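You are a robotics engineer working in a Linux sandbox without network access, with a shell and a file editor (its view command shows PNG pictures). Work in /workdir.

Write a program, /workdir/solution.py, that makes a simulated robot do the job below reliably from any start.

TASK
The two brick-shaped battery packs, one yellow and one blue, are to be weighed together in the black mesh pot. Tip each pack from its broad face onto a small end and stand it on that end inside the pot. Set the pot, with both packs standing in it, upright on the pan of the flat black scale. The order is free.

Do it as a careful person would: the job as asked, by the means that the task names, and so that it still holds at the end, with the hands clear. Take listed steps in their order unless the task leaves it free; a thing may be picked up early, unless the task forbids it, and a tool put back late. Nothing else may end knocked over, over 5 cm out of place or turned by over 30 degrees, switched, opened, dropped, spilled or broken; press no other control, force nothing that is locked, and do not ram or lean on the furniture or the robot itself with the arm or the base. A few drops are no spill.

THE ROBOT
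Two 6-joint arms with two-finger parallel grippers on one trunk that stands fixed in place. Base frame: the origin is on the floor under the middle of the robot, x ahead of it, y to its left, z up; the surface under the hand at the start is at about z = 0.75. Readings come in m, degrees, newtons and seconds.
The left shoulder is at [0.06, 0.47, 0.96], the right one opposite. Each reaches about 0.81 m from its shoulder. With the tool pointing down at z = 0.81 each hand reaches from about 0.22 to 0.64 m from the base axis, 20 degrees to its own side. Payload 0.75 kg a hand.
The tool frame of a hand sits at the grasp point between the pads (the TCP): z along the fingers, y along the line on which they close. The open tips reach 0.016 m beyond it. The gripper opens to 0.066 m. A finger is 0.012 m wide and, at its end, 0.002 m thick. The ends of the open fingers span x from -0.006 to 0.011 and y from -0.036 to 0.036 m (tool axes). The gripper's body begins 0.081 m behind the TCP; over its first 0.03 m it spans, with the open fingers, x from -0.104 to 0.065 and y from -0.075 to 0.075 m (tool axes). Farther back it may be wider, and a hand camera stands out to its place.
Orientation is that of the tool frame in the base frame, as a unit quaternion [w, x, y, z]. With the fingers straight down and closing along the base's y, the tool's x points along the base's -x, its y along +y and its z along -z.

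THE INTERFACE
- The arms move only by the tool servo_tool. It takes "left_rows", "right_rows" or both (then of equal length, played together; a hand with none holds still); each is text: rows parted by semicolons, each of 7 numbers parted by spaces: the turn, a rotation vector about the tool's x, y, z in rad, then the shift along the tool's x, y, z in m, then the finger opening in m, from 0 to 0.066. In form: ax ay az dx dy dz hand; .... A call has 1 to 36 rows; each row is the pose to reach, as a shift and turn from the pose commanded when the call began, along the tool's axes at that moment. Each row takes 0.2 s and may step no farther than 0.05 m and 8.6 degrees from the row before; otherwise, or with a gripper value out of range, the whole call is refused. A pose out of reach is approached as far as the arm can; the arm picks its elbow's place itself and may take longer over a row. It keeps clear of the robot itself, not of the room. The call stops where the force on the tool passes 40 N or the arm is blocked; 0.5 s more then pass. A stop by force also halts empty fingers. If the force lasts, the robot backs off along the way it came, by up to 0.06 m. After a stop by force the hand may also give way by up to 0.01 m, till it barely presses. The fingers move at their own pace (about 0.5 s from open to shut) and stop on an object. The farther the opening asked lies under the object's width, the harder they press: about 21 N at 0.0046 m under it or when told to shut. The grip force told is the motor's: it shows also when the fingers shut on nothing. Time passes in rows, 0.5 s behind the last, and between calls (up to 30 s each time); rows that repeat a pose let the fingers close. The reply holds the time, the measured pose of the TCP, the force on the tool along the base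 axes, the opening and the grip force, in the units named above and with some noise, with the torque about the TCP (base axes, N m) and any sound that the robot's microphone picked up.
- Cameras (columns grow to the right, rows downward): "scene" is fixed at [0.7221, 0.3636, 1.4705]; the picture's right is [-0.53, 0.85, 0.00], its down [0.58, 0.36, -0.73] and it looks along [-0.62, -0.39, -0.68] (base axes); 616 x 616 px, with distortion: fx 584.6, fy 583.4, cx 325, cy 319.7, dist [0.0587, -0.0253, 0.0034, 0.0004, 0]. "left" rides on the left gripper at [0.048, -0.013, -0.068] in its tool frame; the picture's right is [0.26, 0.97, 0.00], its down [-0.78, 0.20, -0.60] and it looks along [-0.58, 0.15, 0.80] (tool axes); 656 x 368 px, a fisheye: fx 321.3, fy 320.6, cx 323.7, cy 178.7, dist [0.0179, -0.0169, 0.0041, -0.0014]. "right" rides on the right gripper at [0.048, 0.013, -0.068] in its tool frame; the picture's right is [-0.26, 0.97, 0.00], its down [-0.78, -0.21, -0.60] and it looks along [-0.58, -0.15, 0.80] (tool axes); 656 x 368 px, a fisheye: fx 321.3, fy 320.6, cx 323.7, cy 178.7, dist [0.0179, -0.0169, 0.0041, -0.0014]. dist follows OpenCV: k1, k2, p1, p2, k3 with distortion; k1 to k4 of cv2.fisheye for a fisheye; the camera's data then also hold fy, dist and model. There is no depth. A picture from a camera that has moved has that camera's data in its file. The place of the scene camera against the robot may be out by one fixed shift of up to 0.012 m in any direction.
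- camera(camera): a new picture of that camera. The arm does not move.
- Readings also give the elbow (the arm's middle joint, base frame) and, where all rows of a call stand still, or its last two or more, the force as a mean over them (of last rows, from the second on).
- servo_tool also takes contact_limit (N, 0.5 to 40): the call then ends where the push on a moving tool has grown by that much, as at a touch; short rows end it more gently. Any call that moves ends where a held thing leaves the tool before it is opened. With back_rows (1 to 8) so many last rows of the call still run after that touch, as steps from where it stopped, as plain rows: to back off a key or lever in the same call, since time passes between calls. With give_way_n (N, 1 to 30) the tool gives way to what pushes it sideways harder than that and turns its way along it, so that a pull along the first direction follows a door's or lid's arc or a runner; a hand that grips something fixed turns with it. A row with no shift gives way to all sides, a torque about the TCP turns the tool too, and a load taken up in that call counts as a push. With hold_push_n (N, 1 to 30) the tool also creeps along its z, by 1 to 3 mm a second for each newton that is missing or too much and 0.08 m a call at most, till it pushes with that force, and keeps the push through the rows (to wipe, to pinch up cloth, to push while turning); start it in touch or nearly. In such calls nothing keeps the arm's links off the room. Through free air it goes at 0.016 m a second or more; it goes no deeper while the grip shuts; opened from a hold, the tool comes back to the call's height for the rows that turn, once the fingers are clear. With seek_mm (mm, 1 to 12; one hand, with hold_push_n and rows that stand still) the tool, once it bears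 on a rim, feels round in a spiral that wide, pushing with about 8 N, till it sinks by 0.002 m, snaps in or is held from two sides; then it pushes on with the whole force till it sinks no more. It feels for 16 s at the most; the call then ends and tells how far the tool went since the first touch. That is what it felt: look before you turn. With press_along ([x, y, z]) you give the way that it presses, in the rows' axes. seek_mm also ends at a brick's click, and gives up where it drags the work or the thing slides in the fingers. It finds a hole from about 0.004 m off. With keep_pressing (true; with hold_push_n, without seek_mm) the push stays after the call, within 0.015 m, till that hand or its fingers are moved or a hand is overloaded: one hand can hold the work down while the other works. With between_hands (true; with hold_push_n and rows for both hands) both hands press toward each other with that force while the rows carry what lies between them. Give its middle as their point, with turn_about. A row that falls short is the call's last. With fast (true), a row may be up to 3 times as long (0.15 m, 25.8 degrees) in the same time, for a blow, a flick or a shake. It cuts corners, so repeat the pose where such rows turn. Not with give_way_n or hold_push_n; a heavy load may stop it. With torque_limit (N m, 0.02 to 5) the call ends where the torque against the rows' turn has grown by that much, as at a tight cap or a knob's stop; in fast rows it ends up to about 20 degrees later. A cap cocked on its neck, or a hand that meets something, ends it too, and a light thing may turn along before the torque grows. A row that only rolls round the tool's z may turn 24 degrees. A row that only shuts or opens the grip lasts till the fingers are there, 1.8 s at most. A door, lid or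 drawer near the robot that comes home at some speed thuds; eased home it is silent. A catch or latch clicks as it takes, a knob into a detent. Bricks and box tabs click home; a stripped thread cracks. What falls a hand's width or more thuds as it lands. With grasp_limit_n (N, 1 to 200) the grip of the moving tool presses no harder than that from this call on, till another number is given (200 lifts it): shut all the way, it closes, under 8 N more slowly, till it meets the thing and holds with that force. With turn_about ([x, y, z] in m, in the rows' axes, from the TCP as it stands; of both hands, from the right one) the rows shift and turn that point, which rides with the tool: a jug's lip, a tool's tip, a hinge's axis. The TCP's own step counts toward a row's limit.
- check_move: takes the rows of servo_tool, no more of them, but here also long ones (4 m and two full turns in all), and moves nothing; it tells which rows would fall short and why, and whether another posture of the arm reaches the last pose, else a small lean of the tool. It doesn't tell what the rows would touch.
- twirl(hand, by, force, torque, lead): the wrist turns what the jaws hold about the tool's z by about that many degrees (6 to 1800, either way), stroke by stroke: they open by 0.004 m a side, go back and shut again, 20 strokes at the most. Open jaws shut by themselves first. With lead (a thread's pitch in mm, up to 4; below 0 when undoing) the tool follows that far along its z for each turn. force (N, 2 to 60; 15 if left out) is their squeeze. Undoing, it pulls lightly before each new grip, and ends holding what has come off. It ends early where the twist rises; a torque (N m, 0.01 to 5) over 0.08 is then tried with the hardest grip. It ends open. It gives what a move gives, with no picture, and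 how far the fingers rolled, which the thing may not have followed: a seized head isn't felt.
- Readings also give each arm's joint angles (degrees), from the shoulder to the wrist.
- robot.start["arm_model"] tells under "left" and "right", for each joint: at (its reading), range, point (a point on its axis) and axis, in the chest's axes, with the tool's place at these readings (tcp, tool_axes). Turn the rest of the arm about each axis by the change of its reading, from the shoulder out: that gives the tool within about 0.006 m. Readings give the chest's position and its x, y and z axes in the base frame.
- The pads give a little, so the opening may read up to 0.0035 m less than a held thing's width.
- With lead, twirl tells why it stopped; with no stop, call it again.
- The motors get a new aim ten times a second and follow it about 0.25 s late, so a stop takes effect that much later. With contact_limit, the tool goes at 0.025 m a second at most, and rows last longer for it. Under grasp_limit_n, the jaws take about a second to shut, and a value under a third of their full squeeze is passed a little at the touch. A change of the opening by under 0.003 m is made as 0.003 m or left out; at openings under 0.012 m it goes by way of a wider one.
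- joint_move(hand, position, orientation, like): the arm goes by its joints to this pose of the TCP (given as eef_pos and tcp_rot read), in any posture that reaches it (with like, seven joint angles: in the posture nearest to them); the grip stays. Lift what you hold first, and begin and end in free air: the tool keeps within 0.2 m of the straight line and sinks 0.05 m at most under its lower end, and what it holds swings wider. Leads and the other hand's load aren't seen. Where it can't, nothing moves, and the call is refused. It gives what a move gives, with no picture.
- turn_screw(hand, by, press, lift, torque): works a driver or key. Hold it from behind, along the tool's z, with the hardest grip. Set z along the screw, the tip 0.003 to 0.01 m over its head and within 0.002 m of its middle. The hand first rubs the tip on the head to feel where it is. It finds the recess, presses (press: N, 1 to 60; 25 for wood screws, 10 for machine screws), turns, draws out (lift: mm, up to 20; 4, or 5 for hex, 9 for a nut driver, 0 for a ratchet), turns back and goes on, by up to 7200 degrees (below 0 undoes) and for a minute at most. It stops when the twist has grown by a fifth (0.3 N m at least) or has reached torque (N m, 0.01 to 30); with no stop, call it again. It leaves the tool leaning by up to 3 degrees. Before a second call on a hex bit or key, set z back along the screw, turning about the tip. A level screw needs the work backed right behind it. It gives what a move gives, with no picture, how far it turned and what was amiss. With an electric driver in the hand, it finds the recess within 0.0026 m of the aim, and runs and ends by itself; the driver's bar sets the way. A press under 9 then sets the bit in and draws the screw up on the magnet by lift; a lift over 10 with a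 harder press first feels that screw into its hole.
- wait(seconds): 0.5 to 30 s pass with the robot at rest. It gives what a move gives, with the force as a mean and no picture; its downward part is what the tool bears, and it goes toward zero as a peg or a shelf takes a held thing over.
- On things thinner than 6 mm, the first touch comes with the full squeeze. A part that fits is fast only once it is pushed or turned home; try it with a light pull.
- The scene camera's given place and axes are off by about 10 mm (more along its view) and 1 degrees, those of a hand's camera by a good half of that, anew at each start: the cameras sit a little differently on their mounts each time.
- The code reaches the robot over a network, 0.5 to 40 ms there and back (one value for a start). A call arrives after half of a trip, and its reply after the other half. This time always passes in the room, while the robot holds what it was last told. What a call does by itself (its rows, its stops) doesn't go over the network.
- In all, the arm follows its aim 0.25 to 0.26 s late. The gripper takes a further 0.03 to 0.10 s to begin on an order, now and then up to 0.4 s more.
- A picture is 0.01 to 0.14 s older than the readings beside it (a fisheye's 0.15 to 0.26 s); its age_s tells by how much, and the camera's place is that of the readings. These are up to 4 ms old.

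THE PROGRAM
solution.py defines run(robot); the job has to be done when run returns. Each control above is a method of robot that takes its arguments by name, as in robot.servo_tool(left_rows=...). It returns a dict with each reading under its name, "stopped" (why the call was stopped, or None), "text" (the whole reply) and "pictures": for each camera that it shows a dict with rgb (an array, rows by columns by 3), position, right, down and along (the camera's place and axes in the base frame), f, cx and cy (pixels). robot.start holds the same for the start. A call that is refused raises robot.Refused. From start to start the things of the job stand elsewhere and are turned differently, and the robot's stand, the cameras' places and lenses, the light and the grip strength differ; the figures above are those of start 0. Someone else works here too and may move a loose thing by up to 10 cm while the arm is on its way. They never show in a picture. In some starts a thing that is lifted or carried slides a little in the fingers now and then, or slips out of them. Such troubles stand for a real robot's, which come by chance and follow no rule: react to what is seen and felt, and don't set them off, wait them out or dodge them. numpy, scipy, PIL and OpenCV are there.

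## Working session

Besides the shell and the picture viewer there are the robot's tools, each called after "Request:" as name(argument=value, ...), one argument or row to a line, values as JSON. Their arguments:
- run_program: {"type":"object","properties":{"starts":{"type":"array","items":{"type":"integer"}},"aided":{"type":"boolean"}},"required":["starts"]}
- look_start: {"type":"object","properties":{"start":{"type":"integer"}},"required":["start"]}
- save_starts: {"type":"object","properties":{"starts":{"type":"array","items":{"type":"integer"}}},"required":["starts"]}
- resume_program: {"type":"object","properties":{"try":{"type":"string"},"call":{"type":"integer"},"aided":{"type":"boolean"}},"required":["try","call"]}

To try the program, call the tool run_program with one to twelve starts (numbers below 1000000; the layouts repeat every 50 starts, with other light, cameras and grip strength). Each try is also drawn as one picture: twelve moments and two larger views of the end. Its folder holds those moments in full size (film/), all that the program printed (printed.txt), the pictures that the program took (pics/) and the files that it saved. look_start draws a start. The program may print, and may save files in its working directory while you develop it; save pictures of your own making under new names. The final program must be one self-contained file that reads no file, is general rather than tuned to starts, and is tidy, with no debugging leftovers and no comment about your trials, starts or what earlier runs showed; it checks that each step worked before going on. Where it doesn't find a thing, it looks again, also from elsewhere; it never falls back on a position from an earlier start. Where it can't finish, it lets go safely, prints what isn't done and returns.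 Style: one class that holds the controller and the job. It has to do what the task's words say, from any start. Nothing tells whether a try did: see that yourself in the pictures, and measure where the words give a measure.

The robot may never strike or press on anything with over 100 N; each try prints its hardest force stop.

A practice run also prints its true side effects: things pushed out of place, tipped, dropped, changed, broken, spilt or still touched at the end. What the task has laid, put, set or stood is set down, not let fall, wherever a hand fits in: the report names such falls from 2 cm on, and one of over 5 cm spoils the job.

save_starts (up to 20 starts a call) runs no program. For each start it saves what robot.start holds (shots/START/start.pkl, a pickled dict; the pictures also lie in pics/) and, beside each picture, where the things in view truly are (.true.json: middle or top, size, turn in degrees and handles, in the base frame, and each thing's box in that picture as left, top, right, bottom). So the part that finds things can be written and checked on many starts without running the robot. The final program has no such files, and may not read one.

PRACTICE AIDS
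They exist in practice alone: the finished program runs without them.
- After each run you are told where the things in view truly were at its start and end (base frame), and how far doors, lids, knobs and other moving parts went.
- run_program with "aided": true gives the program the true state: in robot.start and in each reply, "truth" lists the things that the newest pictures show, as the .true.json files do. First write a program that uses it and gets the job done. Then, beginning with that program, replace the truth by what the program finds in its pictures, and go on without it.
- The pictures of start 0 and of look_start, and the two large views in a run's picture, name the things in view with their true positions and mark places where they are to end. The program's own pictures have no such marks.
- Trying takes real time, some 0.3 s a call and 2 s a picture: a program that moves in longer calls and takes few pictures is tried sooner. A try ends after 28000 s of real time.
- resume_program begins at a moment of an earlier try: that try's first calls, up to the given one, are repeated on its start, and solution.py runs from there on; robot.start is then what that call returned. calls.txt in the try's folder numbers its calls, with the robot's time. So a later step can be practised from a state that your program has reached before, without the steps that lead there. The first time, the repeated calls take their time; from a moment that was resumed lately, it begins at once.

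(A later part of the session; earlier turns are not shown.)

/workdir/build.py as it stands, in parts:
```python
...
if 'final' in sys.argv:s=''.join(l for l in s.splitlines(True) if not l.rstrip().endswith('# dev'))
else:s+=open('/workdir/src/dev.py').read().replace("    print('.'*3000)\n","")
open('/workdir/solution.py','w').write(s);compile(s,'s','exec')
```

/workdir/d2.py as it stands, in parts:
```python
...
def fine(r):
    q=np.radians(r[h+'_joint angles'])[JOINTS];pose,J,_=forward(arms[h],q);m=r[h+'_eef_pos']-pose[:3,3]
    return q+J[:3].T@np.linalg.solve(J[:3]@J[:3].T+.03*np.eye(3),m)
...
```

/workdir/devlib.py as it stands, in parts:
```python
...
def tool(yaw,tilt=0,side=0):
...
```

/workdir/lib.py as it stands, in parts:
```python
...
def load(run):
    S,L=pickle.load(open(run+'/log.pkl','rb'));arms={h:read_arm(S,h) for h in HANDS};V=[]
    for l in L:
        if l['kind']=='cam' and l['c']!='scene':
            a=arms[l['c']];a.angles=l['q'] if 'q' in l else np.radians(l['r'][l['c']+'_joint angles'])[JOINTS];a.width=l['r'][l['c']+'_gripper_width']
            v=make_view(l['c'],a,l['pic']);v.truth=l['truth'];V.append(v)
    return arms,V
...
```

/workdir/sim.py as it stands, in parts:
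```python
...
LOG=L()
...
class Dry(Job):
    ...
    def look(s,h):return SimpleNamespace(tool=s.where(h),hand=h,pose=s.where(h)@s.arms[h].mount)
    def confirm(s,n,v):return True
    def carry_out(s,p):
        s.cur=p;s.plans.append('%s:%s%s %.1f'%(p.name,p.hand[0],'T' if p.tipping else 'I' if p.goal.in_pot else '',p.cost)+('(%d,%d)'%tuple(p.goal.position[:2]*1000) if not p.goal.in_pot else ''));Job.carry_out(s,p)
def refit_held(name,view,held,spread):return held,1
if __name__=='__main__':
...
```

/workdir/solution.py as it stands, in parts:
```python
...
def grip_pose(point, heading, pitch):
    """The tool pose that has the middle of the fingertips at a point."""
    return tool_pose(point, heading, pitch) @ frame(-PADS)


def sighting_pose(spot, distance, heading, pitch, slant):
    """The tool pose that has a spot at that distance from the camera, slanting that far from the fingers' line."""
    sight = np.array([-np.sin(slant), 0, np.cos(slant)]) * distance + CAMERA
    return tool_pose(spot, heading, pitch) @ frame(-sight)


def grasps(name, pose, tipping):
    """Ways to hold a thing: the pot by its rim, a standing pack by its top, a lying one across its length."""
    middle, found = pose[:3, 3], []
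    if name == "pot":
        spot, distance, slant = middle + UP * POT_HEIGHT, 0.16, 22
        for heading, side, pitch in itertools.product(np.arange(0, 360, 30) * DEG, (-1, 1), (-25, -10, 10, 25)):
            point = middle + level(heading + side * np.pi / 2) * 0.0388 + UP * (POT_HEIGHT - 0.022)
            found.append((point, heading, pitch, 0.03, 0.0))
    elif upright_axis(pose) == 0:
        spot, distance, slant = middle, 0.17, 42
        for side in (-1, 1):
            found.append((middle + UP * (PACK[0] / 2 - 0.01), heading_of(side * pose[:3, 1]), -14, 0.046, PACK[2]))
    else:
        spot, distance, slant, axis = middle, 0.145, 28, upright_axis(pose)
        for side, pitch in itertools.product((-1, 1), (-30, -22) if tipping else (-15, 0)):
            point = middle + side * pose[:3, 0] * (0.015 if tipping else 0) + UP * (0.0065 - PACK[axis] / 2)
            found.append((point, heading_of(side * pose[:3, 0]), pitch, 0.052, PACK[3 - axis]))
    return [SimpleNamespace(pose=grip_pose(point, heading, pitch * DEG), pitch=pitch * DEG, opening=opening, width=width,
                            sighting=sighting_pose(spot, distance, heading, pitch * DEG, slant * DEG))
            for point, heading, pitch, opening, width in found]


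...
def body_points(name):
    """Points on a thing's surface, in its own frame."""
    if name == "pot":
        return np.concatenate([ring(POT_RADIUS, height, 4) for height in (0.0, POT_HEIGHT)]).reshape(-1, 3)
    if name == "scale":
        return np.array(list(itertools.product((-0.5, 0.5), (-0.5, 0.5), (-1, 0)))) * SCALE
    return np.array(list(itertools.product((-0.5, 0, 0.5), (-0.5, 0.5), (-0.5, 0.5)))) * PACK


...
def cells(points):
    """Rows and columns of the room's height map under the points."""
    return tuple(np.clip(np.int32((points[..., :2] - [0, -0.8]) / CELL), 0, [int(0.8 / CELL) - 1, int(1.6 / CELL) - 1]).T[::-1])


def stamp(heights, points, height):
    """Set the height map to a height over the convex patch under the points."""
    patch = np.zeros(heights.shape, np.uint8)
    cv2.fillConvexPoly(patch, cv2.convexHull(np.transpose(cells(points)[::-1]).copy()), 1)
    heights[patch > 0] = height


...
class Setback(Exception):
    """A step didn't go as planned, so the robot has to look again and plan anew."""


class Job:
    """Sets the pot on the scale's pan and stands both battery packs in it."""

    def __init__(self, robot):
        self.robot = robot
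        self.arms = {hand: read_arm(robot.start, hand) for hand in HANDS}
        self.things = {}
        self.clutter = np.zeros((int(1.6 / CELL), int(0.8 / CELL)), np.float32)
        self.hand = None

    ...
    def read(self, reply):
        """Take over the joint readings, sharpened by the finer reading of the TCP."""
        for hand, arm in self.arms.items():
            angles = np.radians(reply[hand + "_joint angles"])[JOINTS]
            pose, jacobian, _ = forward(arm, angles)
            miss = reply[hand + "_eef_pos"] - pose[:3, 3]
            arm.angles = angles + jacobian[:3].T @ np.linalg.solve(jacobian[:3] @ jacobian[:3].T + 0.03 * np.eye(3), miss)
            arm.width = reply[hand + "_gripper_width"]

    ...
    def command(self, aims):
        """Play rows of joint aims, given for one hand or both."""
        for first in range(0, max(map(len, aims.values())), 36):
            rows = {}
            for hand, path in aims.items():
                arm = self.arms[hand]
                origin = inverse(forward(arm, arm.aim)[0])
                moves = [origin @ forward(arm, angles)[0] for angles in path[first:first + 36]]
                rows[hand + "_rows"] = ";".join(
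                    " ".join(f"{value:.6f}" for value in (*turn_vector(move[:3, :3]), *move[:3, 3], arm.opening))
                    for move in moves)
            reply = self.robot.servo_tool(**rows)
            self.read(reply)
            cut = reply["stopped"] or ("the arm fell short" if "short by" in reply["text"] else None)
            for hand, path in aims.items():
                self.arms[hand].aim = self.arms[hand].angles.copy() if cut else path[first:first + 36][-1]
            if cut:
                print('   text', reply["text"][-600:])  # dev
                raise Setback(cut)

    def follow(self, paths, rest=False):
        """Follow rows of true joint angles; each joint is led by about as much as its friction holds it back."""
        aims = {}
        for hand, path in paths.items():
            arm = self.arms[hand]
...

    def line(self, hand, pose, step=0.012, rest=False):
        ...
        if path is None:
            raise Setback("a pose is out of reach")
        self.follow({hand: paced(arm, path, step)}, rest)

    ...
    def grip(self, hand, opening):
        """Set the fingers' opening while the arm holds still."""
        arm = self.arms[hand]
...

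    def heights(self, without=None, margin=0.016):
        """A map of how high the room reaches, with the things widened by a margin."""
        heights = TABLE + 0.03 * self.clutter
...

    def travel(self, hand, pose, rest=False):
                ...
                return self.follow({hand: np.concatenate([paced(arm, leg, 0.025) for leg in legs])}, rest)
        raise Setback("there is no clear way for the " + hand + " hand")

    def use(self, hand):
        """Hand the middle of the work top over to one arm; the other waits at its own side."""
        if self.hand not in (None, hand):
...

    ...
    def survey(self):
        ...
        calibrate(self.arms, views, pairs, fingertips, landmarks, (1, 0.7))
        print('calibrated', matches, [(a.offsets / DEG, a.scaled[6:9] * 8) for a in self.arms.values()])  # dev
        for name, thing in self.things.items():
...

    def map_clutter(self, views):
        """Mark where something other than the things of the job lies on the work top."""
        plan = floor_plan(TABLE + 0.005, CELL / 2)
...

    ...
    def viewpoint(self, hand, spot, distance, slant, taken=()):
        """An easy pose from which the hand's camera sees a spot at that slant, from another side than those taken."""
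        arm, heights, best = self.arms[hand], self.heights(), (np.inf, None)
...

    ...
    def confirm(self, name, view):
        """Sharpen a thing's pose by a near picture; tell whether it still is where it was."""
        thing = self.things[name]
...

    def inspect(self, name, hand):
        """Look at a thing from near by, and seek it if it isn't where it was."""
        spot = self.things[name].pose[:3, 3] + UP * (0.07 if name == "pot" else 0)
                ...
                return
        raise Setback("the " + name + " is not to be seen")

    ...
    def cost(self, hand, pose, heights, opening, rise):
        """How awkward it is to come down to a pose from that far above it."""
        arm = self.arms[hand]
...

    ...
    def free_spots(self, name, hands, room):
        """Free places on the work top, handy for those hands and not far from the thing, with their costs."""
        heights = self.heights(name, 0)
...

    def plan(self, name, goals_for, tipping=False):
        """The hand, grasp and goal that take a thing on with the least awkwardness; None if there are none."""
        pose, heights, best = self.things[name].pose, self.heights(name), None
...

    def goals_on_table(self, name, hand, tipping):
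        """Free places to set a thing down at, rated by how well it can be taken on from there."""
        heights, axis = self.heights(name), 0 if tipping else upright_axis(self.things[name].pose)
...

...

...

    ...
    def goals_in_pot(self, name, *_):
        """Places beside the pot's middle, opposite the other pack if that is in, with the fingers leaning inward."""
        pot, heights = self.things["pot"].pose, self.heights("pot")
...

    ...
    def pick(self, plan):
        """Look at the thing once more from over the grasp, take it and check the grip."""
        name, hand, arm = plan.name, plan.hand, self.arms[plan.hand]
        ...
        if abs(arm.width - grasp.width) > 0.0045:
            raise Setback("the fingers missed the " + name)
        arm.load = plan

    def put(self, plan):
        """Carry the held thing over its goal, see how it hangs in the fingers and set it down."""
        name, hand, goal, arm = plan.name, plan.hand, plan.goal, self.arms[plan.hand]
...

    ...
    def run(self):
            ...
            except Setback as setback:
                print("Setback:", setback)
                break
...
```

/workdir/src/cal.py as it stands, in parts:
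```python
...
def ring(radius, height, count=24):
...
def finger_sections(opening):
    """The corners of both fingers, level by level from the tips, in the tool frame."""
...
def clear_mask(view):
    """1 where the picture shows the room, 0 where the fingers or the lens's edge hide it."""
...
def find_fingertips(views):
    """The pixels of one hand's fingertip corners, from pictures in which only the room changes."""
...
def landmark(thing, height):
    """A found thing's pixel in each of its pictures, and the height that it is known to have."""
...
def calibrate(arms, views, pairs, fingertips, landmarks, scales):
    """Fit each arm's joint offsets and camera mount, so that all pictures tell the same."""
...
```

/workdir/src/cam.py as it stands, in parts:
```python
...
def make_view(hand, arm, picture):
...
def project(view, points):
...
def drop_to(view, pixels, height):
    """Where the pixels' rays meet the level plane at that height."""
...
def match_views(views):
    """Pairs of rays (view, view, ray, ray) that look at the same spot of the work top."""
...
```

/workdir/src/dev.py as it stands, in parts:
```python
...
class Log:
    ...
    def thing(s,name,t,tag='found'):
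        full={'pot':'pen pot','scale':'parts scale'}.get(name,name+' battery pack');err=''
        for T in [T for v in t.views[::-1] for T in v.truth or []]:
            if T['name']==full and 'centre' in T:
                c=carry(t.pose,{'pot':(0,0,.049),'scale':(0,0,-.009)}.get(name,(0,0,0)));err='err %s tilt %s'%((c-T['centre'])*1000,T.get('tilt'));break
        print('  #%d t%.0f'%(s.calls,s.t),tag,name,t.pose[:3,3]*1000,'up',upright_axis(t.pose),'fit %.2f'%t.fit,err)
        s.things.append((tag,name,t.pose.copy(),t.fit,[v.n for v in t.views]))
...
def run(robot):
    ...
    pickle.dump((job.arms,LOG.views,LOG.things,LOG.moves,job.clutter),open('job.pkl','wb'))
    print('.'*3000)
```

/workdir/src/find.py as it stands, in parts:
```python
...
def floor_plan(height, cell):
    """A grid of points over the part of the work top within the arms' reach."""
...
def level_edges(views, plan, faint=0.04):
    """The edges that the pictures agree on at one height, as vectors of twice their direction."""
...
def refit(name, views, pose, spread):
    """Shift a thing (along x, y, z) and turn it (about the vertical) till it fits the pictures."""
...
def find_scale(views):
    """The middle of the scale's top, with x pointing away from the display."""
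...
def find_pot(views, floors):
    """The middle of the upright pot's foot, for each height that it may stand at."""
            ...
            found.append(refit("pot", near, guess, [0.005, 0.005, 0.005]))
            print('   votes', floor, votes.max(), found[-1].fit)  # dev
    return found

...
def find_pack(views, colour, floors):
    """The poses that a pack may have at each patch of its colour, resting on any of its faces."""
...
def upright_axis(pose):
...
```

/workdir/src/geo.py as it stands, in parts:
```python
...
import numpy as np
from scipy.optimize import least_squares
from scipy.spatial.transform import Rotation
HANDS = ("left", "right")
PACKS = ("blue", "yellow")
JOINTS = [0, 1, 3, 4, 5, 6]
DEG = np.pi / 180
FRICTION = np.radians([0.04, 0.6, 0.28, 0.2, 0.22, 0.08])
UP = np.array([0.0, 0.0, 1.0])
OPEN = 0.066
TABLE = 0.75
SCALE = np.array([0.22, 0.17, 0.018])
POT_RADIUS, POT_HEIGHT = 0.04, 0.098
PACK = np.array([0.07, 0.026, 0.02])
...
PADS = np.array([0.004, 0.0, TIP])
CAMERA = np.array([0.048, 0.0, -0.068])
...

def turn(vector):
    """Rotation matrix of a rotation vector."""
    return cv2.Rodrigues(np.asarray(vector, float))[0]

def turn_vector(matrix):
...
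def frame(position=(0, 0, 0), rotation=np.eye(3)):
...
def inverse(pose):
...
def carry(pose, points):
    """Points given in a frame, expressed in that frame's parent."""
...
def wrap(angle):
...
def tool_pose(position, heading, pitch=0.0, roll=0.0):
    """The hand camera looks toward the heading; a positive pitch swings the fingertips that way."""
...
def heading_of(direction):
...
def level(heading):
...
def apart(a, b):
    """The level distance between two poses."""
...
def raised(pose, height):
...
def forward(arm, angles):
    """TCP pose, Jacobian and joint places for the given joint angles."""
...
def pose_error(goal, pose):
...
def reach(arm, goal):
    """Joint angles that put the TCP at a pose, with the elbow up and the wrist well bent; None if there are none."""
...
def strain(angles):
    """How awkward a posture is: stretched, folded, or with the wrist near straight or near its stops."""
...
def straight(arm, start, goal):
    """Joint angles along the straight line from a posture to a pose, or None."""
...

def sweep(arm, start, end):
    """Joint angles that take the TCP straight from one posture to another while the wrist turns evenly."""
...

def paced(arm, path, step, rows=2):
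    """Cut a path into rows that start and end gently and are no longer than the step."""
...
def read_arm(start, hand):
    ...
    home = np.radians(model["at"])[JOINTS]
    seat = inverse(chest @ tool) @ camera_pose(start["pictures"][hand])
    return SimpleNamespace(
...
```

View /workdir/m.png

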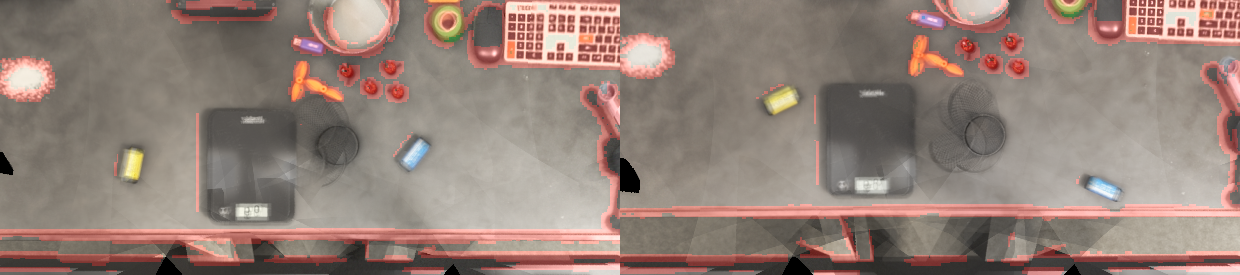

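```bash
cd /workdir && python - <<'E'
g=open('src/geo.py').read()
g=g.replace("FRICTION = np.radians([0.04, 0.6, 0.28, 0.2, 0.22, 0.08])\n","")
a=g.index('def sweep('); b=g.index('def paced(')
g=g[:a]+'''def moved_to(arm, angles, position):
    """Joint angles that have the TCP at a position while the wrist's joints stay as they are."""
    angles = angles.copy()
    for _ in range(3):
        pose, jacobian, _ = forward(arm, angles)
        angles[:3] += np.linalg.solve(jacobian[:3, :3], position - pose[:3, 3]).clip(-0.3, 0.3)
    return angles


def sweep(arm, start, end):
    """Joint angles that take the TCP straight from one posture to another while the wrist turns evenly."""
    a, b = forward(arm, start)[0][:3, 3], forward(arm, end)[0][:3, 3]
    shares = np.linspace(0, 1, 2 + int(max(np.linalg.norm(b - a) / 0.012, np.abs(end - start).max() / 0.08)))
    return np.array([moved_to(arm, start + (end - start) * share, a + (b - a) * share) for share in shares])


def friction(angles):
    """How far each joint trails its aim, going down and going up; the shoulder also sags when it is stretched."""
    band = np.outer([-1, 1], [0.08, 0.55, 0.3, 0.18, 0.2, 0.1]) * DEG
    band[0, 1] -= 0.4 * DEG + 0.024 * angles[1]
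    return band


'''+g[b:]
open('src/geo.py','w').write(g)
E
cat > src/job.py <<'E'


# ---------------------------------------------------------------- grasps and room

def grip_pose(point, heading, pitch):
    """The tool pose that has the middle of the fingertips at a point."""
    return tool_pose(point, heading, pitch) @ frame(-PADS)


def sighting_pose(spot, distance, heading, pitch, slant):
    """The tool pose that has a spot at that distance from the camera, slanting that far from the fingers' line."""
    sight = np.array([-np.sin(slant), 0, np.cos(slant)]) * distance + CAMERA
    return tool_pose(spot, heading, pitch) @ frame(-sight)


def survey_pose(hand, x, y, z, heading, pitch):
    side = 1 if hand == "left" else -1
    return tool_pose((x, side * y, z), side * heading * DEG, pitch * DEG)


def grasps(name, pose, tipping):
    """Ways to hold a thing: the pot by its rim, a standing pack by its top, a lying one across its length."""
    middle, axis = pose[:3, 3], upright_axis(pose)
    if name == "pot":
        spot, distance, slant, opening, width = middle + UP * POT_HEIGHT, 0.16, 22, 0.03, 0.004
        holds = [(spot + level(heading + side * np.pi / 2) * 0.0388 - UP * 0.022, heading, pitch)
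                 for heading in np.arange(0, 360, 30) * DEG for side in (-1, 1) for pitch in (0, 10)]
    elif axis == 0:
        spot, distance, slant, opening, width = middle, 0.17, 42, 0.046, PACK[2]
        holds = [(middle + UP * (PACK[0] / 2 - 0.01), heading_of(side * pose[:3, 1]), -14) for side in (-1, 1)]
    else:
        spot, distance, slant, opening, width = middle, 0.145, 28, 0.052, PACK[3 - axis]
        holds = [(middle + side * pose[:3, 0] * 0.015 * tipping + UP * (0.0065 - PACK[axis] / 2),
                  heading_of(side * pose[:3, 0]), pitch)
                 for side in (-1, 1) for pitch in ((-30, -22) if tipping else (-15, 0, 15))]
    return [SimpleNamespace(pose=grip_pose(point, heading, pitch * DEG), heading=heading, pitch=pitch * DEG,
                            sighting=sighting_pose(spot, distance, heading, pitch * DEG, slant * DEG),
                            opening=opening, width=width) for point, heading, pitch in holds]


def setting_pose(name, held, foot, heading, pitch):
    """The tool pose, near that heading and pitch, in which the held thing rests squarely on a spot."""
    pose = tool_pose((0, 0, 0), heading, pitch)
    thing = pose @ held
    axis = upright_axis(thing)
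    lean = np.cross(thing[:3, axis] * np.sign(thing[2, axis]), UP)
    pose = frame(rotation=turn(lean / np.sinc(np.arcsin(np.linalg.norm(lean)) / np.pi))) @ pose
    return frame(foot + UP * (PACK[axis] / 2 if name in PACKS else 0) - (pose @ held)[:3, 3]) @ pose


def body_points(name):
    """Points on a thing's surface, in its own frame."""
    if name == "pot":
        return np.concatenate([ring(POT_RADIUS, height, 4) for height in (0.0, POT_HEIGHT)]).reshape(-1, 3)
    if name == "scale":
        return np.array(list(itertools.product((-0.5, 0, 0.5), (-0.5, 0, 0.5), (-1, 0)))) * SCALE
    return np.array(list(itertools.product((-0.5, 0, 0.5), (-0.5, 0.5), (-0.5, 0.5)))) * PACK


def finger_points(opening):
    return finger_sections(opening)[:, ::3].reshape(-1, 3)


def cells(points):
    """Rows and columns of the room's height map under the points."""
    columns, rows = np.int32((points[..., :2] - [0, -0.8]) / CELL).T
    return rows.clip(0, MAP_SHAPE[0] - 1), columns.clip(0, MAP_SHAPE[1] - 1)


def stamp(heights, points, height):
    """Set the height map to a height over the convex patch under the points."""
    patch = np.zeros(heights.shape, np.uint8)
    cv2.fillConvexPoly(patch, cv2.convexHull(np.transpose(cells(points)[::-1]).copy()), 1)
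    heights[patch > 0] = height


def clearance(arm, angles, heights, points):
    """By how much the arm, and by how much the given points of the tool frame, stay above the height map."""
    pose, _, places = forward(arm, angles)
    links = np.concatenate([np.linspace(places[4], end, 5) for end in (places[2], carry(pose, (0, 0, -0.14)))])
    body = np.r_[carry(pose, GRIPPER) - UP * 0.01, links - UP * 0.06]
    return [(part[:, 2] - heights[cells(part)]).min() for part in (body, carry(pose, points))]


class Setback(Exception):
    """A step didn't go as planned, so the robot has to look again and plan anew."""


class Job:
    """Sets the pot on the scale's pan and stands both battery packs in it."""

    def __init__(self, robot):
        self.robot = robot
        self.arms = {hand: read_arm(robot.start, hand) for hand in HANDS}
        self.things = {}
        self.unsure = set()
        self.failed = []
        self.clutter = np.zeros(MAP_SHAPE, np.float32)
        self.hand = None

    # ------------------------------------------------------------ moving

    def read(self, reply):
        """Take over the joint readings, sharpened by the finer reading of the TCP."""
        for hand, arm in self.arms.items():
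            angles = np.radians(reply[hand + "_joint angles"])[JOINTS]
            pose, jacobian, _ = forward(arm, angles)
            miss, jacobian = reply[hand + "_eef_pos"] - pose[:3, 3], jacobian[:3]
            arm.angles = angles + jacobian.T @ np.linalg.solve(jacobian @ jacobian.T + 0.03 * np.eye(3), miss)
            arm.width = reply[hand + "_gripper_width"]

    def posture(self, hand):
        return self.arms[hand].angles + self.arms[hand].offsets

    def where(self, hand):
        return forward(self.arms[hand], self.posture(hand))[0]

    def command(self, aims):
        """Play rows of joint aims, given for one hand or both."""
        for first in range(0, max(map(len, aims.values())), 36):
            rows = {}
            for hand, path in aims.items():
                arm = self.arms[hand]
                origin = inverse(forward(arm, arm.aim)[0])
                moves = [origin @ forward(arm, angles)[0] for angles in path[first:first + 36]]
                rows[hand + "_rows"] = ";".join(
                    " ".join(f"{value:.6f}" for value in (*turn_vector(move[:3, :3]), *move[:3, 3], arm.opening))
                    for move in moves)
            try:
                reply = self.robot.servo_tool(**rows)
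            except self.robot.Refused as refusal:
                raise Setback(refusal)
            self.read(reply)
            cut = reply["stopped"] or ("the arm fell short" if "short by" in reply["text"] else None)
            for hand, path in aims.items():
                self.arms[hand].aim = self.arms[hand].angles.copy() if cut else path[first:first + 36][-1]
            if cut:
                print('   text', reply["text"][:300], '...', reply["text"][-300:])  # dev
                raise Setback(cut)

    def follow(self, paths, rest=False):
        """Follow rows of true joint angles; each joint is led by about as much as its friction holds it back."""
        aims = {}
        for hand, path in paths.items():
            arm = self.arms[hand]
            path = np.asarray(path) - arm.offsets
            lead = known = arm.aim - arm.angles
            aims[hand] = []
            for angles, step in zip(path, np.diff(path, axis=0, prepend=[arm.angles])):
                low, high = friction(angles)
                known = known * np.exp(-np.abs(angles - arm.angles).max())
                lead = np.clip(lead + 8 * step, np.minimum(known, low), np.maximum(known, high))
                aims[hand].append(angles + lead)
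            aims[hand] += aims[hand][-1:] + [path[-1] + friction(path[-1]).mean(0)] * (5 if rest else 0)
        self.command(aims)

    def line(self, hand, pose, step=0.012, rest=False):
        arm = self.arms[hand]
        path = straight(arm, self.posture(hand), pose)
        if path is None:
            raise Setback("a pose is out of reach")
        self.follow({hand: paced(arm, path, step)}, rest)

    def home_in(self, hand, pose, tolerance):
        """Go straight to a pose and trim away what is left over, without the shoulder, which sticks the most."""
        self.line(hand, pose, 0.007)
        weights = np.array([1, 1, 0.6, 0.03, 0.03, 0.03])
        errors = []  # dev
        for _ in range(4):
            here, jacobian, _ = forward(self.arms[hand], self.posture(hand))
            error = pose_error(pose, here) * weights
            errors.append(pose_error(pose, here)[:3] * 1000)  # dev
            if np.linalg.norm(error[:3]) < tolerance:
                break
            step = np.linalg.lstsq(jacobian * weights[:, None] * [1, 0, 1, 1, 1, 1], error, rcond=None)[0]
            self.follow({hand: [self.posture(hand) + step]})
        print('   home', *np.round(errors, 1), np.round(pose_error(pose, self.where(hand))[3:] / DEG, 1))  # dev

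    def grip(self, hand, opening):
        """Set the fingers' opening while the arm holds still."""
        arm = self.arms[hand]
        arm.opening = opening
        self.command({hand: [arm.angles + friction(arm.angles).mean(0)] * 4})

    def heights(self, without=None, margin=0.016):
        """A map of how high the room reaches, with the things widened by a margin."""
        heights = TABLE + 0.03 * self.clutter
        for name in ("scale", *PACKS, "pot"):
            if name != without and name in self.things and not (without == "pot" and self.is_in_pot(name)):
                points = carry(self.things[name].pose, body_points(name))
                stamp(heights, points, points[:, 2].max())
        heights[:, :int(0.175 / CELL)] = TABLE + 0.09
        heights[:, int(0.69 / CELL):] = TABLE + 0.25
        return cv2.dilate(heights, cv2.getStructuringElement(cv2.MORPH_ELLIPSE, (2 * round(margin / CELL) + 1,) * 2))

    def travel(self, hand, pose, rest=False):
        """Go to a pose, rising on the way only as far as it takes to clear everything."""
        arm, end = self.arms[hand], reach(self.arms[hand], pose)
        if end is None:
            raise Setback("a pose is out of reach")
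        points = finger_points(max(arm.opening, arm.width))
        if arm.load:
            points = np.r_[points, carry(arm.load.held, body_points(arm.load.name))]
        heights, path = self.heights(arm.load and arm.load.name), sweep(arm, self.posture(hand), end)
        for _ in range(3):
            lifts = [max(np.subtract((0.005, 0.015), clearance(arm, angles, heights, points))) for angles in path]
            lifts = uniform_filter1d(maximum_filter1d(np.maximum(lifts, 0), 5), 3)
            path = [moved_to(arm, angles, forward(arm, angles)[0][:3, 3] + UP * lift) for angles, lift in zip(path, lifts)]
        if any(reach(arm, forward(arm, angles)[0]) is None for angles in path[2:-2]):
            raise Setback("there is no clear way for the " + hand + " hand")
        self.follow({hand: paced(arm, np.array([self.posture(hand), *path, end]), 0.02 if arm.load else 0.03)}, rest)

    def use(self, hand):
        """Hand the middle of the work top over to one arm; the other waits at its own side."""
        if self.hand not in (None, hand):
            self.travel(self.hand, survey_pose(self.hand, *SURVEY[-1]), rest=True)
        self.hand = hand

    # ------------------------------------------------------------ seeing

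    def look(self, hand):
        view = make_view(hand, self.arms[hand], self.robot.camera(camera=hand)["pictures"][hand])
        LOG.view(view)  # dev
        return view

    def tour(self):
        """Pictures of the whole work top, taken with both hands."""
        self.use(None)
        views = []
        for stop in SURVEY:
            paths = {hand: sweep(arm, self.posture(hand), reach(arm, survey_pose(hand, *stop)))
                     for hand, arm in self.arms.items()}
            rows = max(len(paced(self.arms[hand], path, 0.03)) for hand, path in paths.items())
            self.follow({hand: paced(self.arms[hand], path, 0.03, rows) for hand, path in paths.items()}, rest=True)
            views += [self.look(hand) for hand in HANDS]
        return views

    def survey(self):
        """Look over the work top, calibrate the arms by those pictures and find the things."""
        views = self.tour()
        fingertips = {hand: find_fingertips([view for view in views if view.hand == hand]) for hand in HANDS}
        pairs = match_views(views)
        matches = calibrate(self.arms, views, pairs, fingertips, [], (20, 8, 3, 1.5, 1))
        for view in views:
            view.clear = clear_mask(view)
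        self.things = {}
        for name in THINGS:
            self.find(name, views)
        known = {"scale": SCALE[2], "pot": 0.0, "blue": PACK[2] / 2, "yellow": PACK[2] / 2}
        landmarks = [landmark(thing, TABLE + known[name]) for name, thing in self.things.items()
                     if thing.fit > 0.6 and abs(thing.pose[2, 3] - TABLE - known[name]) < 0.009]
        calibrate(self.arms, views, pairs, fingertips, landmarks, (1, 0.7))
        print('calibrated', matches)  # dev
        for name, thing in self.things.items():
            self.things[name] = refit(name, thing.views, thing.pose, [0.008, 0.008, 0.008, 0.05])
            LOG.thing(name, self.things[name])  # dev
        self.map_clutter(views)

    def map_clutter(self, views):
        """Mark where something other than the things of the job lies on the work top."""
        plan = floor_plan(TABLE + 0.005, CELL / 2)
        bare = [hiding(view, self.things) for view in views]
        busy = cv2.GaussianBlur(np.abs(level_edges(bare, plan, 0.4)), (0, 0), 1.5) > 0.2
        self.clutter[:] = 1
        self.clutter[cells(plan.reshape(-1, 3))] = 0
        self.clutter[cells(plan[busy])] = 1

    def floors(self, view, pixel):
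        """The heights that a pack seen at a pixel may rest at: the work top's or the scale's."""
        if "scale" not in self.things:
            return [TABLE]
        spot = carry(inverse(self.things["scale"].pose), drop_to(view, pixel, TABLE + SCALE[2] + 0.02))
        outside = (np.abs(spot) - SCALE / 2)[:2].max()
        return [TABLE] * int(outside > -0.03) + [TABLE + SCALE[2] + 0.002] * int(outside < 0.03)

    def note(self, name, thing, least):
        """Take over a thing's pose if it fits the pictures well enough."""
        if thing is None or thing.fit < least:
            return False
        self.things[name] = thing
        self.unsure.discard(name)
        return True

    def find(self, name, views):
        """Seek a thing anywhere in the pictures."""
        if name == "scale":
            found = find_scale(views)
        elif name == "pot":
            found = find_pot(views, (TABLE, TABLE + SCALE[2]))
        else:
            found = find_pack(views, name, self.floors)
        best = max(found, key=lambda thing: thing.fit, default=None)
        best and LOG.thing(name, best, 'find %s' % np.sort([thing.fit for thing in found])[::-1][1:3])  # dev
        return self.note(name, best, FAIR_FIT)

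    def confirm(self, name, view, least=GOOD_FIT):
        """Sharpen a thing's pose by a near picture; tell whether it still is where it was."""
        seen = refit(name, [view], self.things[name].pose, [0.008, 0.008, 0.003, 0.25][:3 if name == "pot" else 4])
        LOG.thing(name, seen, 'confirm')  # dev
        return self.note(name, seen, least)

    def viewpoint(self, hand, spot, distance, slant, taken=()):
        """An easy pose from which the hand's camera sees a spot at that slant, from another side than those taken."""
        arm, heights, best = self.arms[hand], self.heights(), (np.inf, None)
        for heading, more in itertools.product(np.arange(0, 360, 20) * DEG, (0, 12, 24)):
            pose = sighting_pose(spot, distance, heading, (slant + more - 26) * DEG, 26 * DEG)
            angles = reach(arm, pose)
            if angles is not None and min(clearance(arm, angles, heights, finger_points(OPEN))) > 0.015:
                alike = sum(max(view.tool[:2, 0] @ pose[:2, 0], 0) for view in taken)
                cost = strain(angles) + 0.3 * np.abs(angles - self.posture(hand)).sum() + 3 * alike + more / 15
                best = min(best, (cost, pose), key=lambda entry: entry[0])
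        return best[1]

    def look_from(self, hand, pose):
        self.use(hand)
        self.travel(hand, pose, rest=True)
        return self.look(hand)

    def inspect(self, name, hand):
        """Look at a thing from near by; if it isn't where it was, seek it from other sides and then everywhere."""
        spot = self.things[name].pose[:3, 3] + UP * (0.07 if name == "pot" else 0)
        views = []
        for distance, slant in ((0.2, 30), (0.3, 20), (0.3, 35), (0.34, 10)):
            pose = self.viewpoint(hand, spot, distance, slant, views)
            if pose is not None:
                views.append(self.look_from(hand, pose))
                if self.confirm(name, views[-1]) or self.find(name, views):
                    return
        if not self.find(name, self.tour()):
            raise Setback("the " + name + " is not to be seen")

    # ------------------------------------------------------------ planning

    def pan(self):
        return self.things["scale"].pose @ frame((0.018, 0, 0))

    def is_in_pot(self, name):
        return name in PACKS and name in self.things and apart(self.things[name].pose, self.things["pot"].pose) < POT_RADIUS

    def nearest_hand(self, pose):
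        return min(HANDS, key=lambda hand: np.linalg.norm(pose[:2, 3] - self.arms[hand].points[0, :2]))

    def cost(self, hand, pose, heights, opening, rise):
        """How awkward it is to come down to a pose from that far above it."""
        arm = self.arms[hand]
        low, high = reach(arm, pose), reach(arm, raised(pose, rise))
        if low is None or high is None or np.abs(low - high).max() > 50 * DEG:
            return np.inf
        body, fingers = clearance(arm, low, heights, finger_points(opening))
        if body < 0 or np.linalg.norm(carry(pose, GRIPPER)[:, :2] - arm.points[0, :2], axis=1).min() < 0.14:
            return np.inf
        return strain(low) + strain(high) + 6 * (fingers < 0) + max(0.03 - body, 0) * 30

    def grasp_cost(self, hand, grasp, heights):
        cost = self.cost(hand, grasp.pose, heights, grasp.opening, 0.05)
        if np.isfinite(cost):
            cost += 0.5 * strain(reach(self.arms[hand], grasp.sighting))
            cost += 2 * sum(likeness(grasp.pose, pose) < 0.1 for pose in self.failed)
        return cost

    def free_spots(self, name, hands, room):
        """Free places on the work top, handy for those hands and not far from the thing, with their costs."""
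        heights = self.heights(name, 0)
        front = carry(self.things["scale"].pose, body_points("scale"))[:, 0].min()
        heights[:, :int((front - 0.02) / CELL)] = np.inf
        spots = floor_plan(TABLE, 0.01).reshape(-1, 3).astype(float)
        space = (cv2.distanceTransform(np.uint8(heights < TABLE + 0.005), cv2.DIST_L2, 5) * CELL)[cells(spots)]
        costs = np.where(space > room, (np.maximum(room + 0.025 - space, 0) / 0.02) ** 2, np.inf)
        costs += 3 * np.linalg.norm(spots[:, :2] - self.things[name].pose[:2, 3], axis=1)
        ranks = costs.copy()
        for hand in hands:
            span = np.linalg.norm(spots[:, :2] - self.arms[hand].points[0, :2], axis=1)
            ranks += (np.maximum(span - 0.48, 0) / 0.07) ** 2 + (np.maximum(0.34 - span, 0) / 0.04) ** 2
        chosen = []
        while len(chosen) < 10 and ranks.min() < 20:
            chosen.append((spots[ranks.argmin()], costs[ranks.argmin()]))
            ranks[np.linalg.norm(spots - chosen[-1][0], axis=1) < 0.028] = np.inf
        return chosen

    def plan(self, name, goals_for, tipping=False):
        """The hand, grasp and goal that take a thing on with the least awkwardness; None if there are none."""
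        pose, heights, best = self.things[name].pose, self.heights(name), None
        for hand in HANDS:
            options = sorted(((self.grasp_cost(hand, grasp, heights), grasp) for grasp in grasps(name, pose, tipping)),
                             key=lambda option: option[0])[:12]
            goals = goals_for(name, hand, tipping) if np.isfinite(options[0][0]) else []
            for (first, grasp), goal in itertools.product(options, goals):
                bound = np.inf if best is None else best.cost
                if first + goal.cost >= bound:
                    continue
                held, pitch = inverse(grasp.pose) @ pose, grasp.pitch + tipping * np.pi / 2
                end = setting_pose(name, held, goal.foot, goal.heading, pitch)
                cost = first + goal.cost + self.cost(hand, end, goal.heights, grasp.opening, goal.rise)
                if cost < bound:
                    cost += 0.15 * np.abs(reach(self.arms[hand], end) - reach(self.arms[hand], grasp.pose)).sum()
                if cost < bound:
                    cost += goal.sequel(end @ held)
                if cost < bound:
                    best = SimpleNamespace(cost=cost, name=name, hand=hand, grasp=grasp, goal=goal, held=held,
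                                           pitch=pitch, tipping=tipping)
        print('   plan', name, best and (best.hand, round(float(best.cost), 2), best.goal.foot, round(best.goal.heading / DEG), round(best.pitch / DEG)))  # dev
        return best

    def goals_on_table(self, name, hand, tipping):
        """Free places to set a thing down at, rated by how well it can be taken on from there."""
        heights = self.heights(name)
        lying = name in PACKS and not tipping and upright_axis(self.things[name].pose) != 0
        taker = hand if lying else self.nearest_hand(self.pan())

        def sequel(pose):
            ways = grasps(name, pose, lying)
            return min(self.grasp_cost(taker, grasp, heights) for grasp in ways[::1 if name in PACKS else 10])

        return [SimpleNamespace(foot=spot, heading=heading, cost=cost, rise=0.05, heights=heights, sequel=sequel, in_pot=False)
                for spot, cost in self.free_spots(name, {hand, taker}, 0.055 if lying or name == "pot" else 0.035)
                for heading in np.arange(0, 360, 20 if name in PACKS else 60) * DEG]

    def goals_on_pan(self, *_):
        heights = self.heights("pot")
        return [SimpleNamespace(foot=self.pan()[:3, 3], heading=heading, cost=0, rise=0.04, heights=heights,
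                                sequel=lambda pose: 0, in_pot=False) for heading in np.arange(0, 360, 20) * DEG]

    def goals_in_pot(self, name, *_):
        """Places beside the pot's middle, opposite the other pack if that is in, with the fingers leaning inward."""
        pot, heights = self.things["pot"].pose, self.heights("pot")
        others = [self.things[other].pose for other in PACKS if other != name and self.is_in_pot(other)]
        outward = heading_of(pot[:3, 3] - self.arms[self.nearest_hand(pot)].points[0])
        headings = [heading_of(other[:3, 3] - pot[:3, 3]) for other in others] or outward + np.radians([-90, 90])
        return [SimpleNamespace(foot=pot[:3, 3] - level(heading) * 0.0175 + UP * POT_FLOOR, heading=heading, cost=0,
                                rise=0.112, heights=np.minimum(heights, pot[2, 3]), sequel=lambda pose: 0, in_pot=True)
                for heading in headings]

    def left_to_do(self):
        """The things that aren't where they are to end."""
        if len(self.things) < len(THINGS):
            return ["pot", *PACKS]
        return (["pot"] * int(apart(self.things["pot"].pose, self.pan()) > 0.025)
                + [name for name in PACKS if not self.is_in_pot(name) or upright_axis(self.things[name].pose) != 0])

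    def next_plan(self, name):
        """Take a thing straight on where that is easy, else to a place from which it will be."""
        if name == "pot":
            plan = self.plan(name, self.goals_on_pan)
        elif upright_axis(self.things[name].pose) == 0:
            plan = self.plan(name, self.goals_in_pot)
        else:
            plan = self.plan(name, self.goals_on_table, tipping=True)
        if plan is None or plan.cost > 5:
            shift = self.plan(name, self.goals_on_table)
            if shift is not None and (plan is None or shift.cost + 4 < plan.cost):
                plan = shift
        if plan is None:
            raise Setback("there is no way to take the " + name + " on")
        return plan

    # ------------------------------------------------------------ handling

    def pick(self, plan):
        """Look at the thing once more from over the grasp, take it and check the grip."""
        name, hand, arm = plan.name, plan.hand, self.arms[plan.hand]
        view = self.look_from(hand, plan.grasp.sighting)
        if not (self.confirm(name, view) or self.find(name, [view])):
            raise Setback("the " + name + " isn't where it was")
        pose = self.things[name].pose
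        grasp = min(grasps(name, pose, plan.tipping), key=lambda grasp: likeness(grasp.pose, plan.grasp.pose))
        if likeness(grasp.pose, plan.grasp.pose) > 0.3:
            raise Setback("the " + name + " has moved")
        arm.opening = grasp.opening
        self.line(hand, raised(grasp.pose, 0.03), 0.02)
        self.home_in(hand, grasp.pose, 0.0015)
        self.grip(hand, 0.0)
        print('   gripped', arm.width)  # dev
        plan.grasp, plan.origin, plan.held = grasp, pose, inverse(self.where(hand)) @ pose
        if name in PACKS:
            plan.held[1, 3] = 0.0
        arm.load = plan
        if not self.holds(hand):
            raise Setback("the fingers missed the " + name)

    def holds(self, hand):
        arm = self.arms[hand]
        return arm.load is not None and arm.width > 0.001 and abs(arm.width - arm.load.grasp.width) < 0.0045

    def put(self, plan):
        """Carry the held thing over its goal, see how it hangs in the fingers and set it down."""
        name, hand, goal = plan.name, plan.hand, plan.goal
        pose = setting_pose(name, plan.held, goal.foot, goal.heading, plan.pitch)
        self.travel(hand, raised(pose, goal.rise if goal.in_pot else 0.02), rest=True)
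        if name in PACKS:
            view = self.look(hand)
            held, fit = refit_held(name, view, plan.held, [0.008, 0.001, 0.008, 0.03, 0.2, 0.03])
            LOG.thing(name, SimpleNamespace(pose=view.tool @ held, fit=fit, views=[view]), 'held')  # dev
            if goal.in_pot:
                if not self.confirm("pot", hiding(view, {name: SimpleNamespace(pose=view.tool @ held)}), FAIR_FIT):
                    raise Setback("the pot isn't where it was")
                goal = min(self.goals_in_pot(name), key=lambda other: abs(wrap(other.heading - goal.heading)))
        pose = setting_pose(name, plan.held, goal.foot, goal.heading, plan.pitch)
        for height in (0.102, 0.076, 0.02) if goal.in_pot else ():
            self.home_in(hand, raised(pose, height), 0.0015)
        self.set_down(hand, pose, goal.in_pot)

    def set_down(self, hand, pose, in_pot=False):
        """Lower the held thing till it rests, let go of it and draw the fingers back along themselves."""
        arm, plan = self.arms[hand], self.arms[hand].load
        self.home_in(hand, raised(pose, 0.006), 0.002)
        self.line(hand, raised(pose, -0.003), 0.003)
        print('   set', pose_error(pose, self.where(hand))[:3] * 1000, arm.width)  # dev
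        if not self.holds(hand):
            raise Setback("the " + plan.name + " slipped")
        self.things[plan.name] = SimpleNamespace(pose=pose @ plan.held)
        arm.load = None
        self.grip(hand, plan.grasp.width + 0.006 if in_pot else plan.grasp.opening)
        self.withdraw(hand)

    def withdraw(self, hand):
        self.line(hand, self.where(hand) @ frame((0, 0, -0.05)), 0.008)
        self.arms[hand].opening = OPEN

    def recover(self):
        """After a setback: put back what is still held, or free the fingers."""
        hand = self.hand
        if hand is None:
            return
        arm = self.arms[hand]
        if self.holds(hand):
            plan = arm.load
            foot = np.r_[plan.origin[:2, 3], carry(plan.origin, body_points(plan.name))[:, 2].min()]
            pose = setting_pose(plan.name, plan.held, foot, plan.grasp.heading, plan.grasp.pitch)
            self.travel(hand, raised(pose, 0.02))
            self.set_down(hand, pose)
        elif arm.opening < OPEN:
            if arm.load:
                self.things[arm.load.name].pose[:2, 3] = (self.where(hand) @ arm.load.held)[:2, 3]
                arm.load = None
                self.grip(hand, arm.width + 0.006)
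            self.withdraw(hand)

    # ------------------------------------------------------------ the job

    def advance(self):
        """Do the next step; tell whether the job is done."""
        if len(self.things) < len(THINGS):
            self.survey()
            return False
        for name in [name for name in THINGS if name in self.unsure]:
            self.inspect(name, self.nearest_hand(self.things[name].pose))
        if not self.left_to_do():
            return True
        plan = self.next_plan(self.left_to_do()[0])
        self.failed.append(plan.grasp.pose)
        try:
            self.pick(plan)
            self.put(plan)
        finally:
            self.unsure.add(plan.name)
        self.failed.pop()
        self.inspect(plan.name, plan.hand)
        return False

    def run(self):
        setbacks = 0
        for _ in range(30):
            try:
                self.recover()
                if setbacks > 8 or self.advance():
                    break
            except Setback as setback:
                setbacks += 1
                print("Setback:", setback)
        self.use(None)
        print("Not done: " + ", ".join(self.left_to_do()) if self.left_to_do() else "Done.")


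def likeness(a, b):
    """How far two poses are apart, in radians, with 15 mm counting as 0.3."""
    return np.linalg.norm(pose_error(a, b) * [20, 20, 20, 1, 1, 1])


def hiding(view, things):
    """A picture in which the given things count as out of sight."""
    view = copy(view)
    mask = np.ones(view.clear.shape, np.uint8)
    for name, thing in things.items():
        points = carry(thing.pose, body_points(name))
        if (carry(inverse(view.pose), points)[:, 2] > 0).any():
            cv2.fillConvexPoly(mask, cv2.convexHull(np.int32(project(view, points))), 0)
    view.clear = view.clear * cv2.erode(mask, np.ones((11, 11), np.uint8))
    return view


def run(robot):
    Job(robot).run()
E
python - <<'E'
g=open('/workdir/src/geo.py').read()
g=g.replace("from scipy.optimize","from scipy.ndimage import maximum_filter1d, uniform_filter1d\nfrom scipy.optimize")
g=g.replace('PACKS = ("blue", "yellow")\n','PACKS = ("blue", "yellow")\nTHINGS = ("scale", "pot", *PACKS)\n')
g=g.replace("POT_RADIUS, POT_HEIGHT = 0.04, 0.098","POT_RADIUS, POT_HEIGHT, POT_FLOOR = 0.04, 0.098, 0.004")
g=g.replace('''0], [92, -26, 28, 7, 27]]) / 1000
''','XX')
a=g.index('\n\ndef turn(vector)')
g=g[:a]+'''# Points on the gripper's body: the finger rails, and the housings on either side of them.
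GRIPPER = np.concatenate([list(itertools.product(*spans)) for spans in (
    ((-0.028, 0.028), np.linspace(-0.076, 0.076, 7), (-0.081, -0.115)),
    ((0.045, 0.066), np.linspace(-0.04, 0.04, 4), (-0.078, -0.115)),
    ((-0.055, -0.08, -0.11), (-0.025, 0, 0.025), (-0.094, -0.12)))])
# Poses from which the left hand looks over the work top (x, y, z, heading, pitch); the right one mirrors them.
SURVEY = [(0.30, 0.20, 1.00, 0, -20), (0.28, 0.36, 1.00, 0, -20), (0.30, 0.40, 0.93, -50, 0),
          (0.45, 0.38, 0.97, -110, -10), (0.44, 0.22, 0.97, -150, -15), (0.42, 0.20, 0.95, -90, 10),
          (0.40, 0.20, 0.93, -100, 35), (0.32, 0.17, 0.94, -40, -15), (0.34, 0.17, 0.95, 30, 0),
          (0.44, 0.18, 0.97, 100, -15), (0.36, 0.20, 0.94, 30, 30), (0.28, 0.44, 0.99, 0, -10)]
CELL, MAP_SHAPE = 0.004, (400, 200)
FAIR_FIT, GOOD_FIT = 0.48, 0.55
'''+g[a:]
open('/workdir/src/geo.py','w').write(g)
s=open('/workdir/sim.py').read()
s=s.replace("def confirm(s,n,v):return True","def confirm(s,n,v,*a):s.unsure.discard(n);return True")
s=s.replace("def carry_out(s,p):","def pick(s,p):").replace("Job.carry_out(s,p)","Job.pick(s,p)").replace("goal.position","goal.foot")
s=s.replace("def refit_held","hiding=lambda v,t:v\ndef refit_held")
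open('/workdir/sim.py','w').write(s)
d=open('/workdir/src/dev.py').read()
d=d.replace("for T in [T for v in t.views[::-1] for T in v.truth or []]","for T in [T for v in sorted(t.views,key=lambda v:-v.n) for T in v.truth or []]").replace("    print('.'*3000)\n","")
d=d.replace("t.pose[:3,3]*1000,'up'","np.int32(t.pose[:3,3]*1000),'up'").replace("%((c-T['centre'])*1000,","%(np.round((c-T['centre'])*1000,1),")
open('/workdir/src/dev.py','w').write(d)
f=open('/workdir/src/find.py').read()
f=f.replace("            print('   votes', floor, votes.max(), found[-1].fit)  # dev\n","")
open('/workdir/src/find.py','w').write(f)
E
python sim.py | cut -c1-220
```

```text
0 OK  pot:r 0.6(368,-120) | blue:lT 1.8(270,19) | blue:rI 0.3 | yellow:rT 1.6(389,-270) | yellow:rI 0.3 511 2s []
1 OK  pot:r 2.5(368,-120) | blue:lT 1.5(270,19) | blue:rI 0.3 | yellow:rT 1.0(419,-330) | yellow:rI 0.4 513 2s []
2 OK  pot:l 1.1(289,39) | pot:r 0.2(368,-120) | blue:lT 1.8(270,19) | blue:rI 0.3 | yellow:rT 1.2(430,-439) | yellow:rI 0.4 588 5s []
3 BAD  0 23s ['Setback: there is no way to take the pot on', 'Setback: there is no way to take the pot on', 'Setback: there is no way to take the pot on', 'Setback: there is no way to take the pot on', 'Setback: there is
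4 BAD  0 23s ['Setback: there is no way to take the pot on', 'Setback: there is no way to take the pot on', 'Setback: there is no way to take the pot on', 'Setback: there is no way to take the pot on', 'Setback: there is
5 OK  pot:r 0.3(368,-170) | blue:lT 1.7(280,29) | blue:rI 0.3 | yellow:rT 1.2(430,-439) | yellow:rI 0.4 507 2s []
6 OK  pot:l 0.9(289,39) | pot:r 0.2(368,-120) | blue:lT 1.6(270,19) | blue:rI 0.3 | yellow:rT 0.9(419,-270) | yellow:rI 0.3 593 5s []
7 OK  pot:r 0.8(418,-170) | blue:lT 1.2(319,0) | blue:rI 0.2 | yellow:rT 1.7(430,-439) | yellow:rI 0.4 507 2s []
8 OK  pot:l 1.0(289,39) | pot:r 0.2(368,-120) | blue:lT 2.0(270,19) | blue:rI 0.3 | yellow:rT 1.4(419,-409) | yellow:rI 0.4 635 5s []
9 OK  pot:l 1.0(289,39) | pot:r 0.2(368,-120) | blue:lT 1.9(270,19) | blue:rI 0.3 | yellow:rT 1.0(409,-270) | yellow:rI 0.3 600 4s []
10 OK  pot:l 1.3(289,39) | pot:r 0.2(368,-120) | blue:lT 1.9(270,19) | blue:rI 0.3 | yellow:rT 1.0(430,-360) | yellow:rI 0.3 598 4s []
11 OK  pot:l 2.1(368,-70) | blue:lT 3.3(270,70) | blue:rI 1.3 | yellow:rT 1.0(469,-280) | yellow:rI 0.3 503 2s []
12 OK  pot:l 1.0(289,39) | pot:r 0.2(368,-120) | blue:lT 1.5(270,19) | blue:rI 0.3 | yellow:rT 1.1(419,-310) | yellow:rI 0.3 651 5s []
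13 OK  pot:l 1.4(289,39) | pot:r 0.2(368,-120) | blue:lT 1.9(270,19) | blue:rI 0.3 | yellow:rT 0.7(490,-430) | yellow:rI 0.4 590 5s []
14 BAD  0 22s ['Setback: there is no way to take the pot on', 'Setback: there is no way to take the pot on', 'Setback: there is no way to take the pot on', 'Setback: there is no way to take the pot on', 'Setback: there i
15 OK  pot:l 0.7(289,39) | pot:r 0.2(368,-120) | blue:lT 2.2(270,19) | blue:rI 0.3 | yellow:rT 0.8(449,-360) | yellow:rI 0.3 588 4s []
16 OK  pot:l 0.9(289,39) | pot:r 0.2(368,-120) | blue:lT 2.4(300,29) | blue:rI 0.6 | yellow:rT 3.0(400,-289) | yellow:rI 0.3 625 4s []
17 OK  pot:r 0.2(368,-120) | blue:lT 3.5(300,29) | blue:rI 0.6 | yellow:rT 0.7(449,-340) | yellow:rI 0.3 505 2s []
18 BAD  0 22s ['Setback: there is no way to take the pot on', 'Setback: there is no way to take the pot on', 'Setback: there is no way to take the pot on', 'Setback: there is no way to take the pot on', 'Setback: there i
19 OK  pot:l 2.2(368,-70) | blue:lT 2.5(270,70) | blue:rI 1.3 | yellow:rT 1.3(379,-300) | yellow:rI 0.4 499 2s []
20 OK  pot:r 0.4(368,-170) | blue:lT 1.0(280,29) | blue:rI 0.3 | yellow:r 3.5(370,-340) | yellow:rT 1.0(430,-319) | yellow:rI 0.4 570 2s []
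21 OK  pot:r 1.2(368,-70) | blue:lT 2.3(270,70) | blue:rI 1.3 | yellow:rT 1.3(379,-239) | yellow:rI 0.4 502 2s []
22 OK  pot:l 0.6(340,0) | pot:r 0.2(418,-170) | blue:lT 1.8(349,-29) | blue:rI 0.2 | yellow:r 2.6(409,-340) | yellow:rT 0.7(449,-340) | yellow:rI 0.3 653 4s []
23 OK  pot:l 0.9(289,39) | pot:r 0.2(368,-120) | blue:lT 2.4(300,29) | blue:rI 0.6 | yellow:rT 1.0(449,-430) | yellow:rI 0.4 616 4s []
24 OK  pot:r 1.4(418,-120) | blue:lT 1.8(319,19) | blue:rI 0.3 | yellow:rT 0.7(460,-340) | yellow:rI 0.3 523 2s []
25 OK  pot:l 1.0(289,39) | pot:r 0.2(368,-120) | blue:lT 2.1(270,19) | blue:rI 0.3 | yellow:rT 1.0(400,-270) | yellow:rI 0.3 590 4s []
26 OK  pot:r 0.2(368,-120) | blue:l 0.1(400,180) | blue:lT 1.7(270,19) | blue:rI 0.3 | yellow:rT 1.0(439,-389) | yellow:rI 0.4 569 2s []
27 OK  pot:l 0.5(300,0) | pot:r 0.2(368,-170) | blue:lT 1.5(310,0) | blue:rI 0.2 | yellow:rT 1.0(439,-389) | yellow:rI 0.4 605 4s []
28 OK  pot:l 1.1(289,39) | pot:r 0.2(368,-120) | blue:lT 2.5(300,29) | blue:rI 0.6 | yellow:rT 0.7(439,-270) | yellow:rI 0.3 578 4s []
29 OK  pot:l 2.2(368,-70) | blue:lT 3.9(270,70) | blue:rI 1.3 | yellow:r 0.1(349,-239) | yellow:rT 0.8(370,-219) | yellow:rI 0.3 553 2s []
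```

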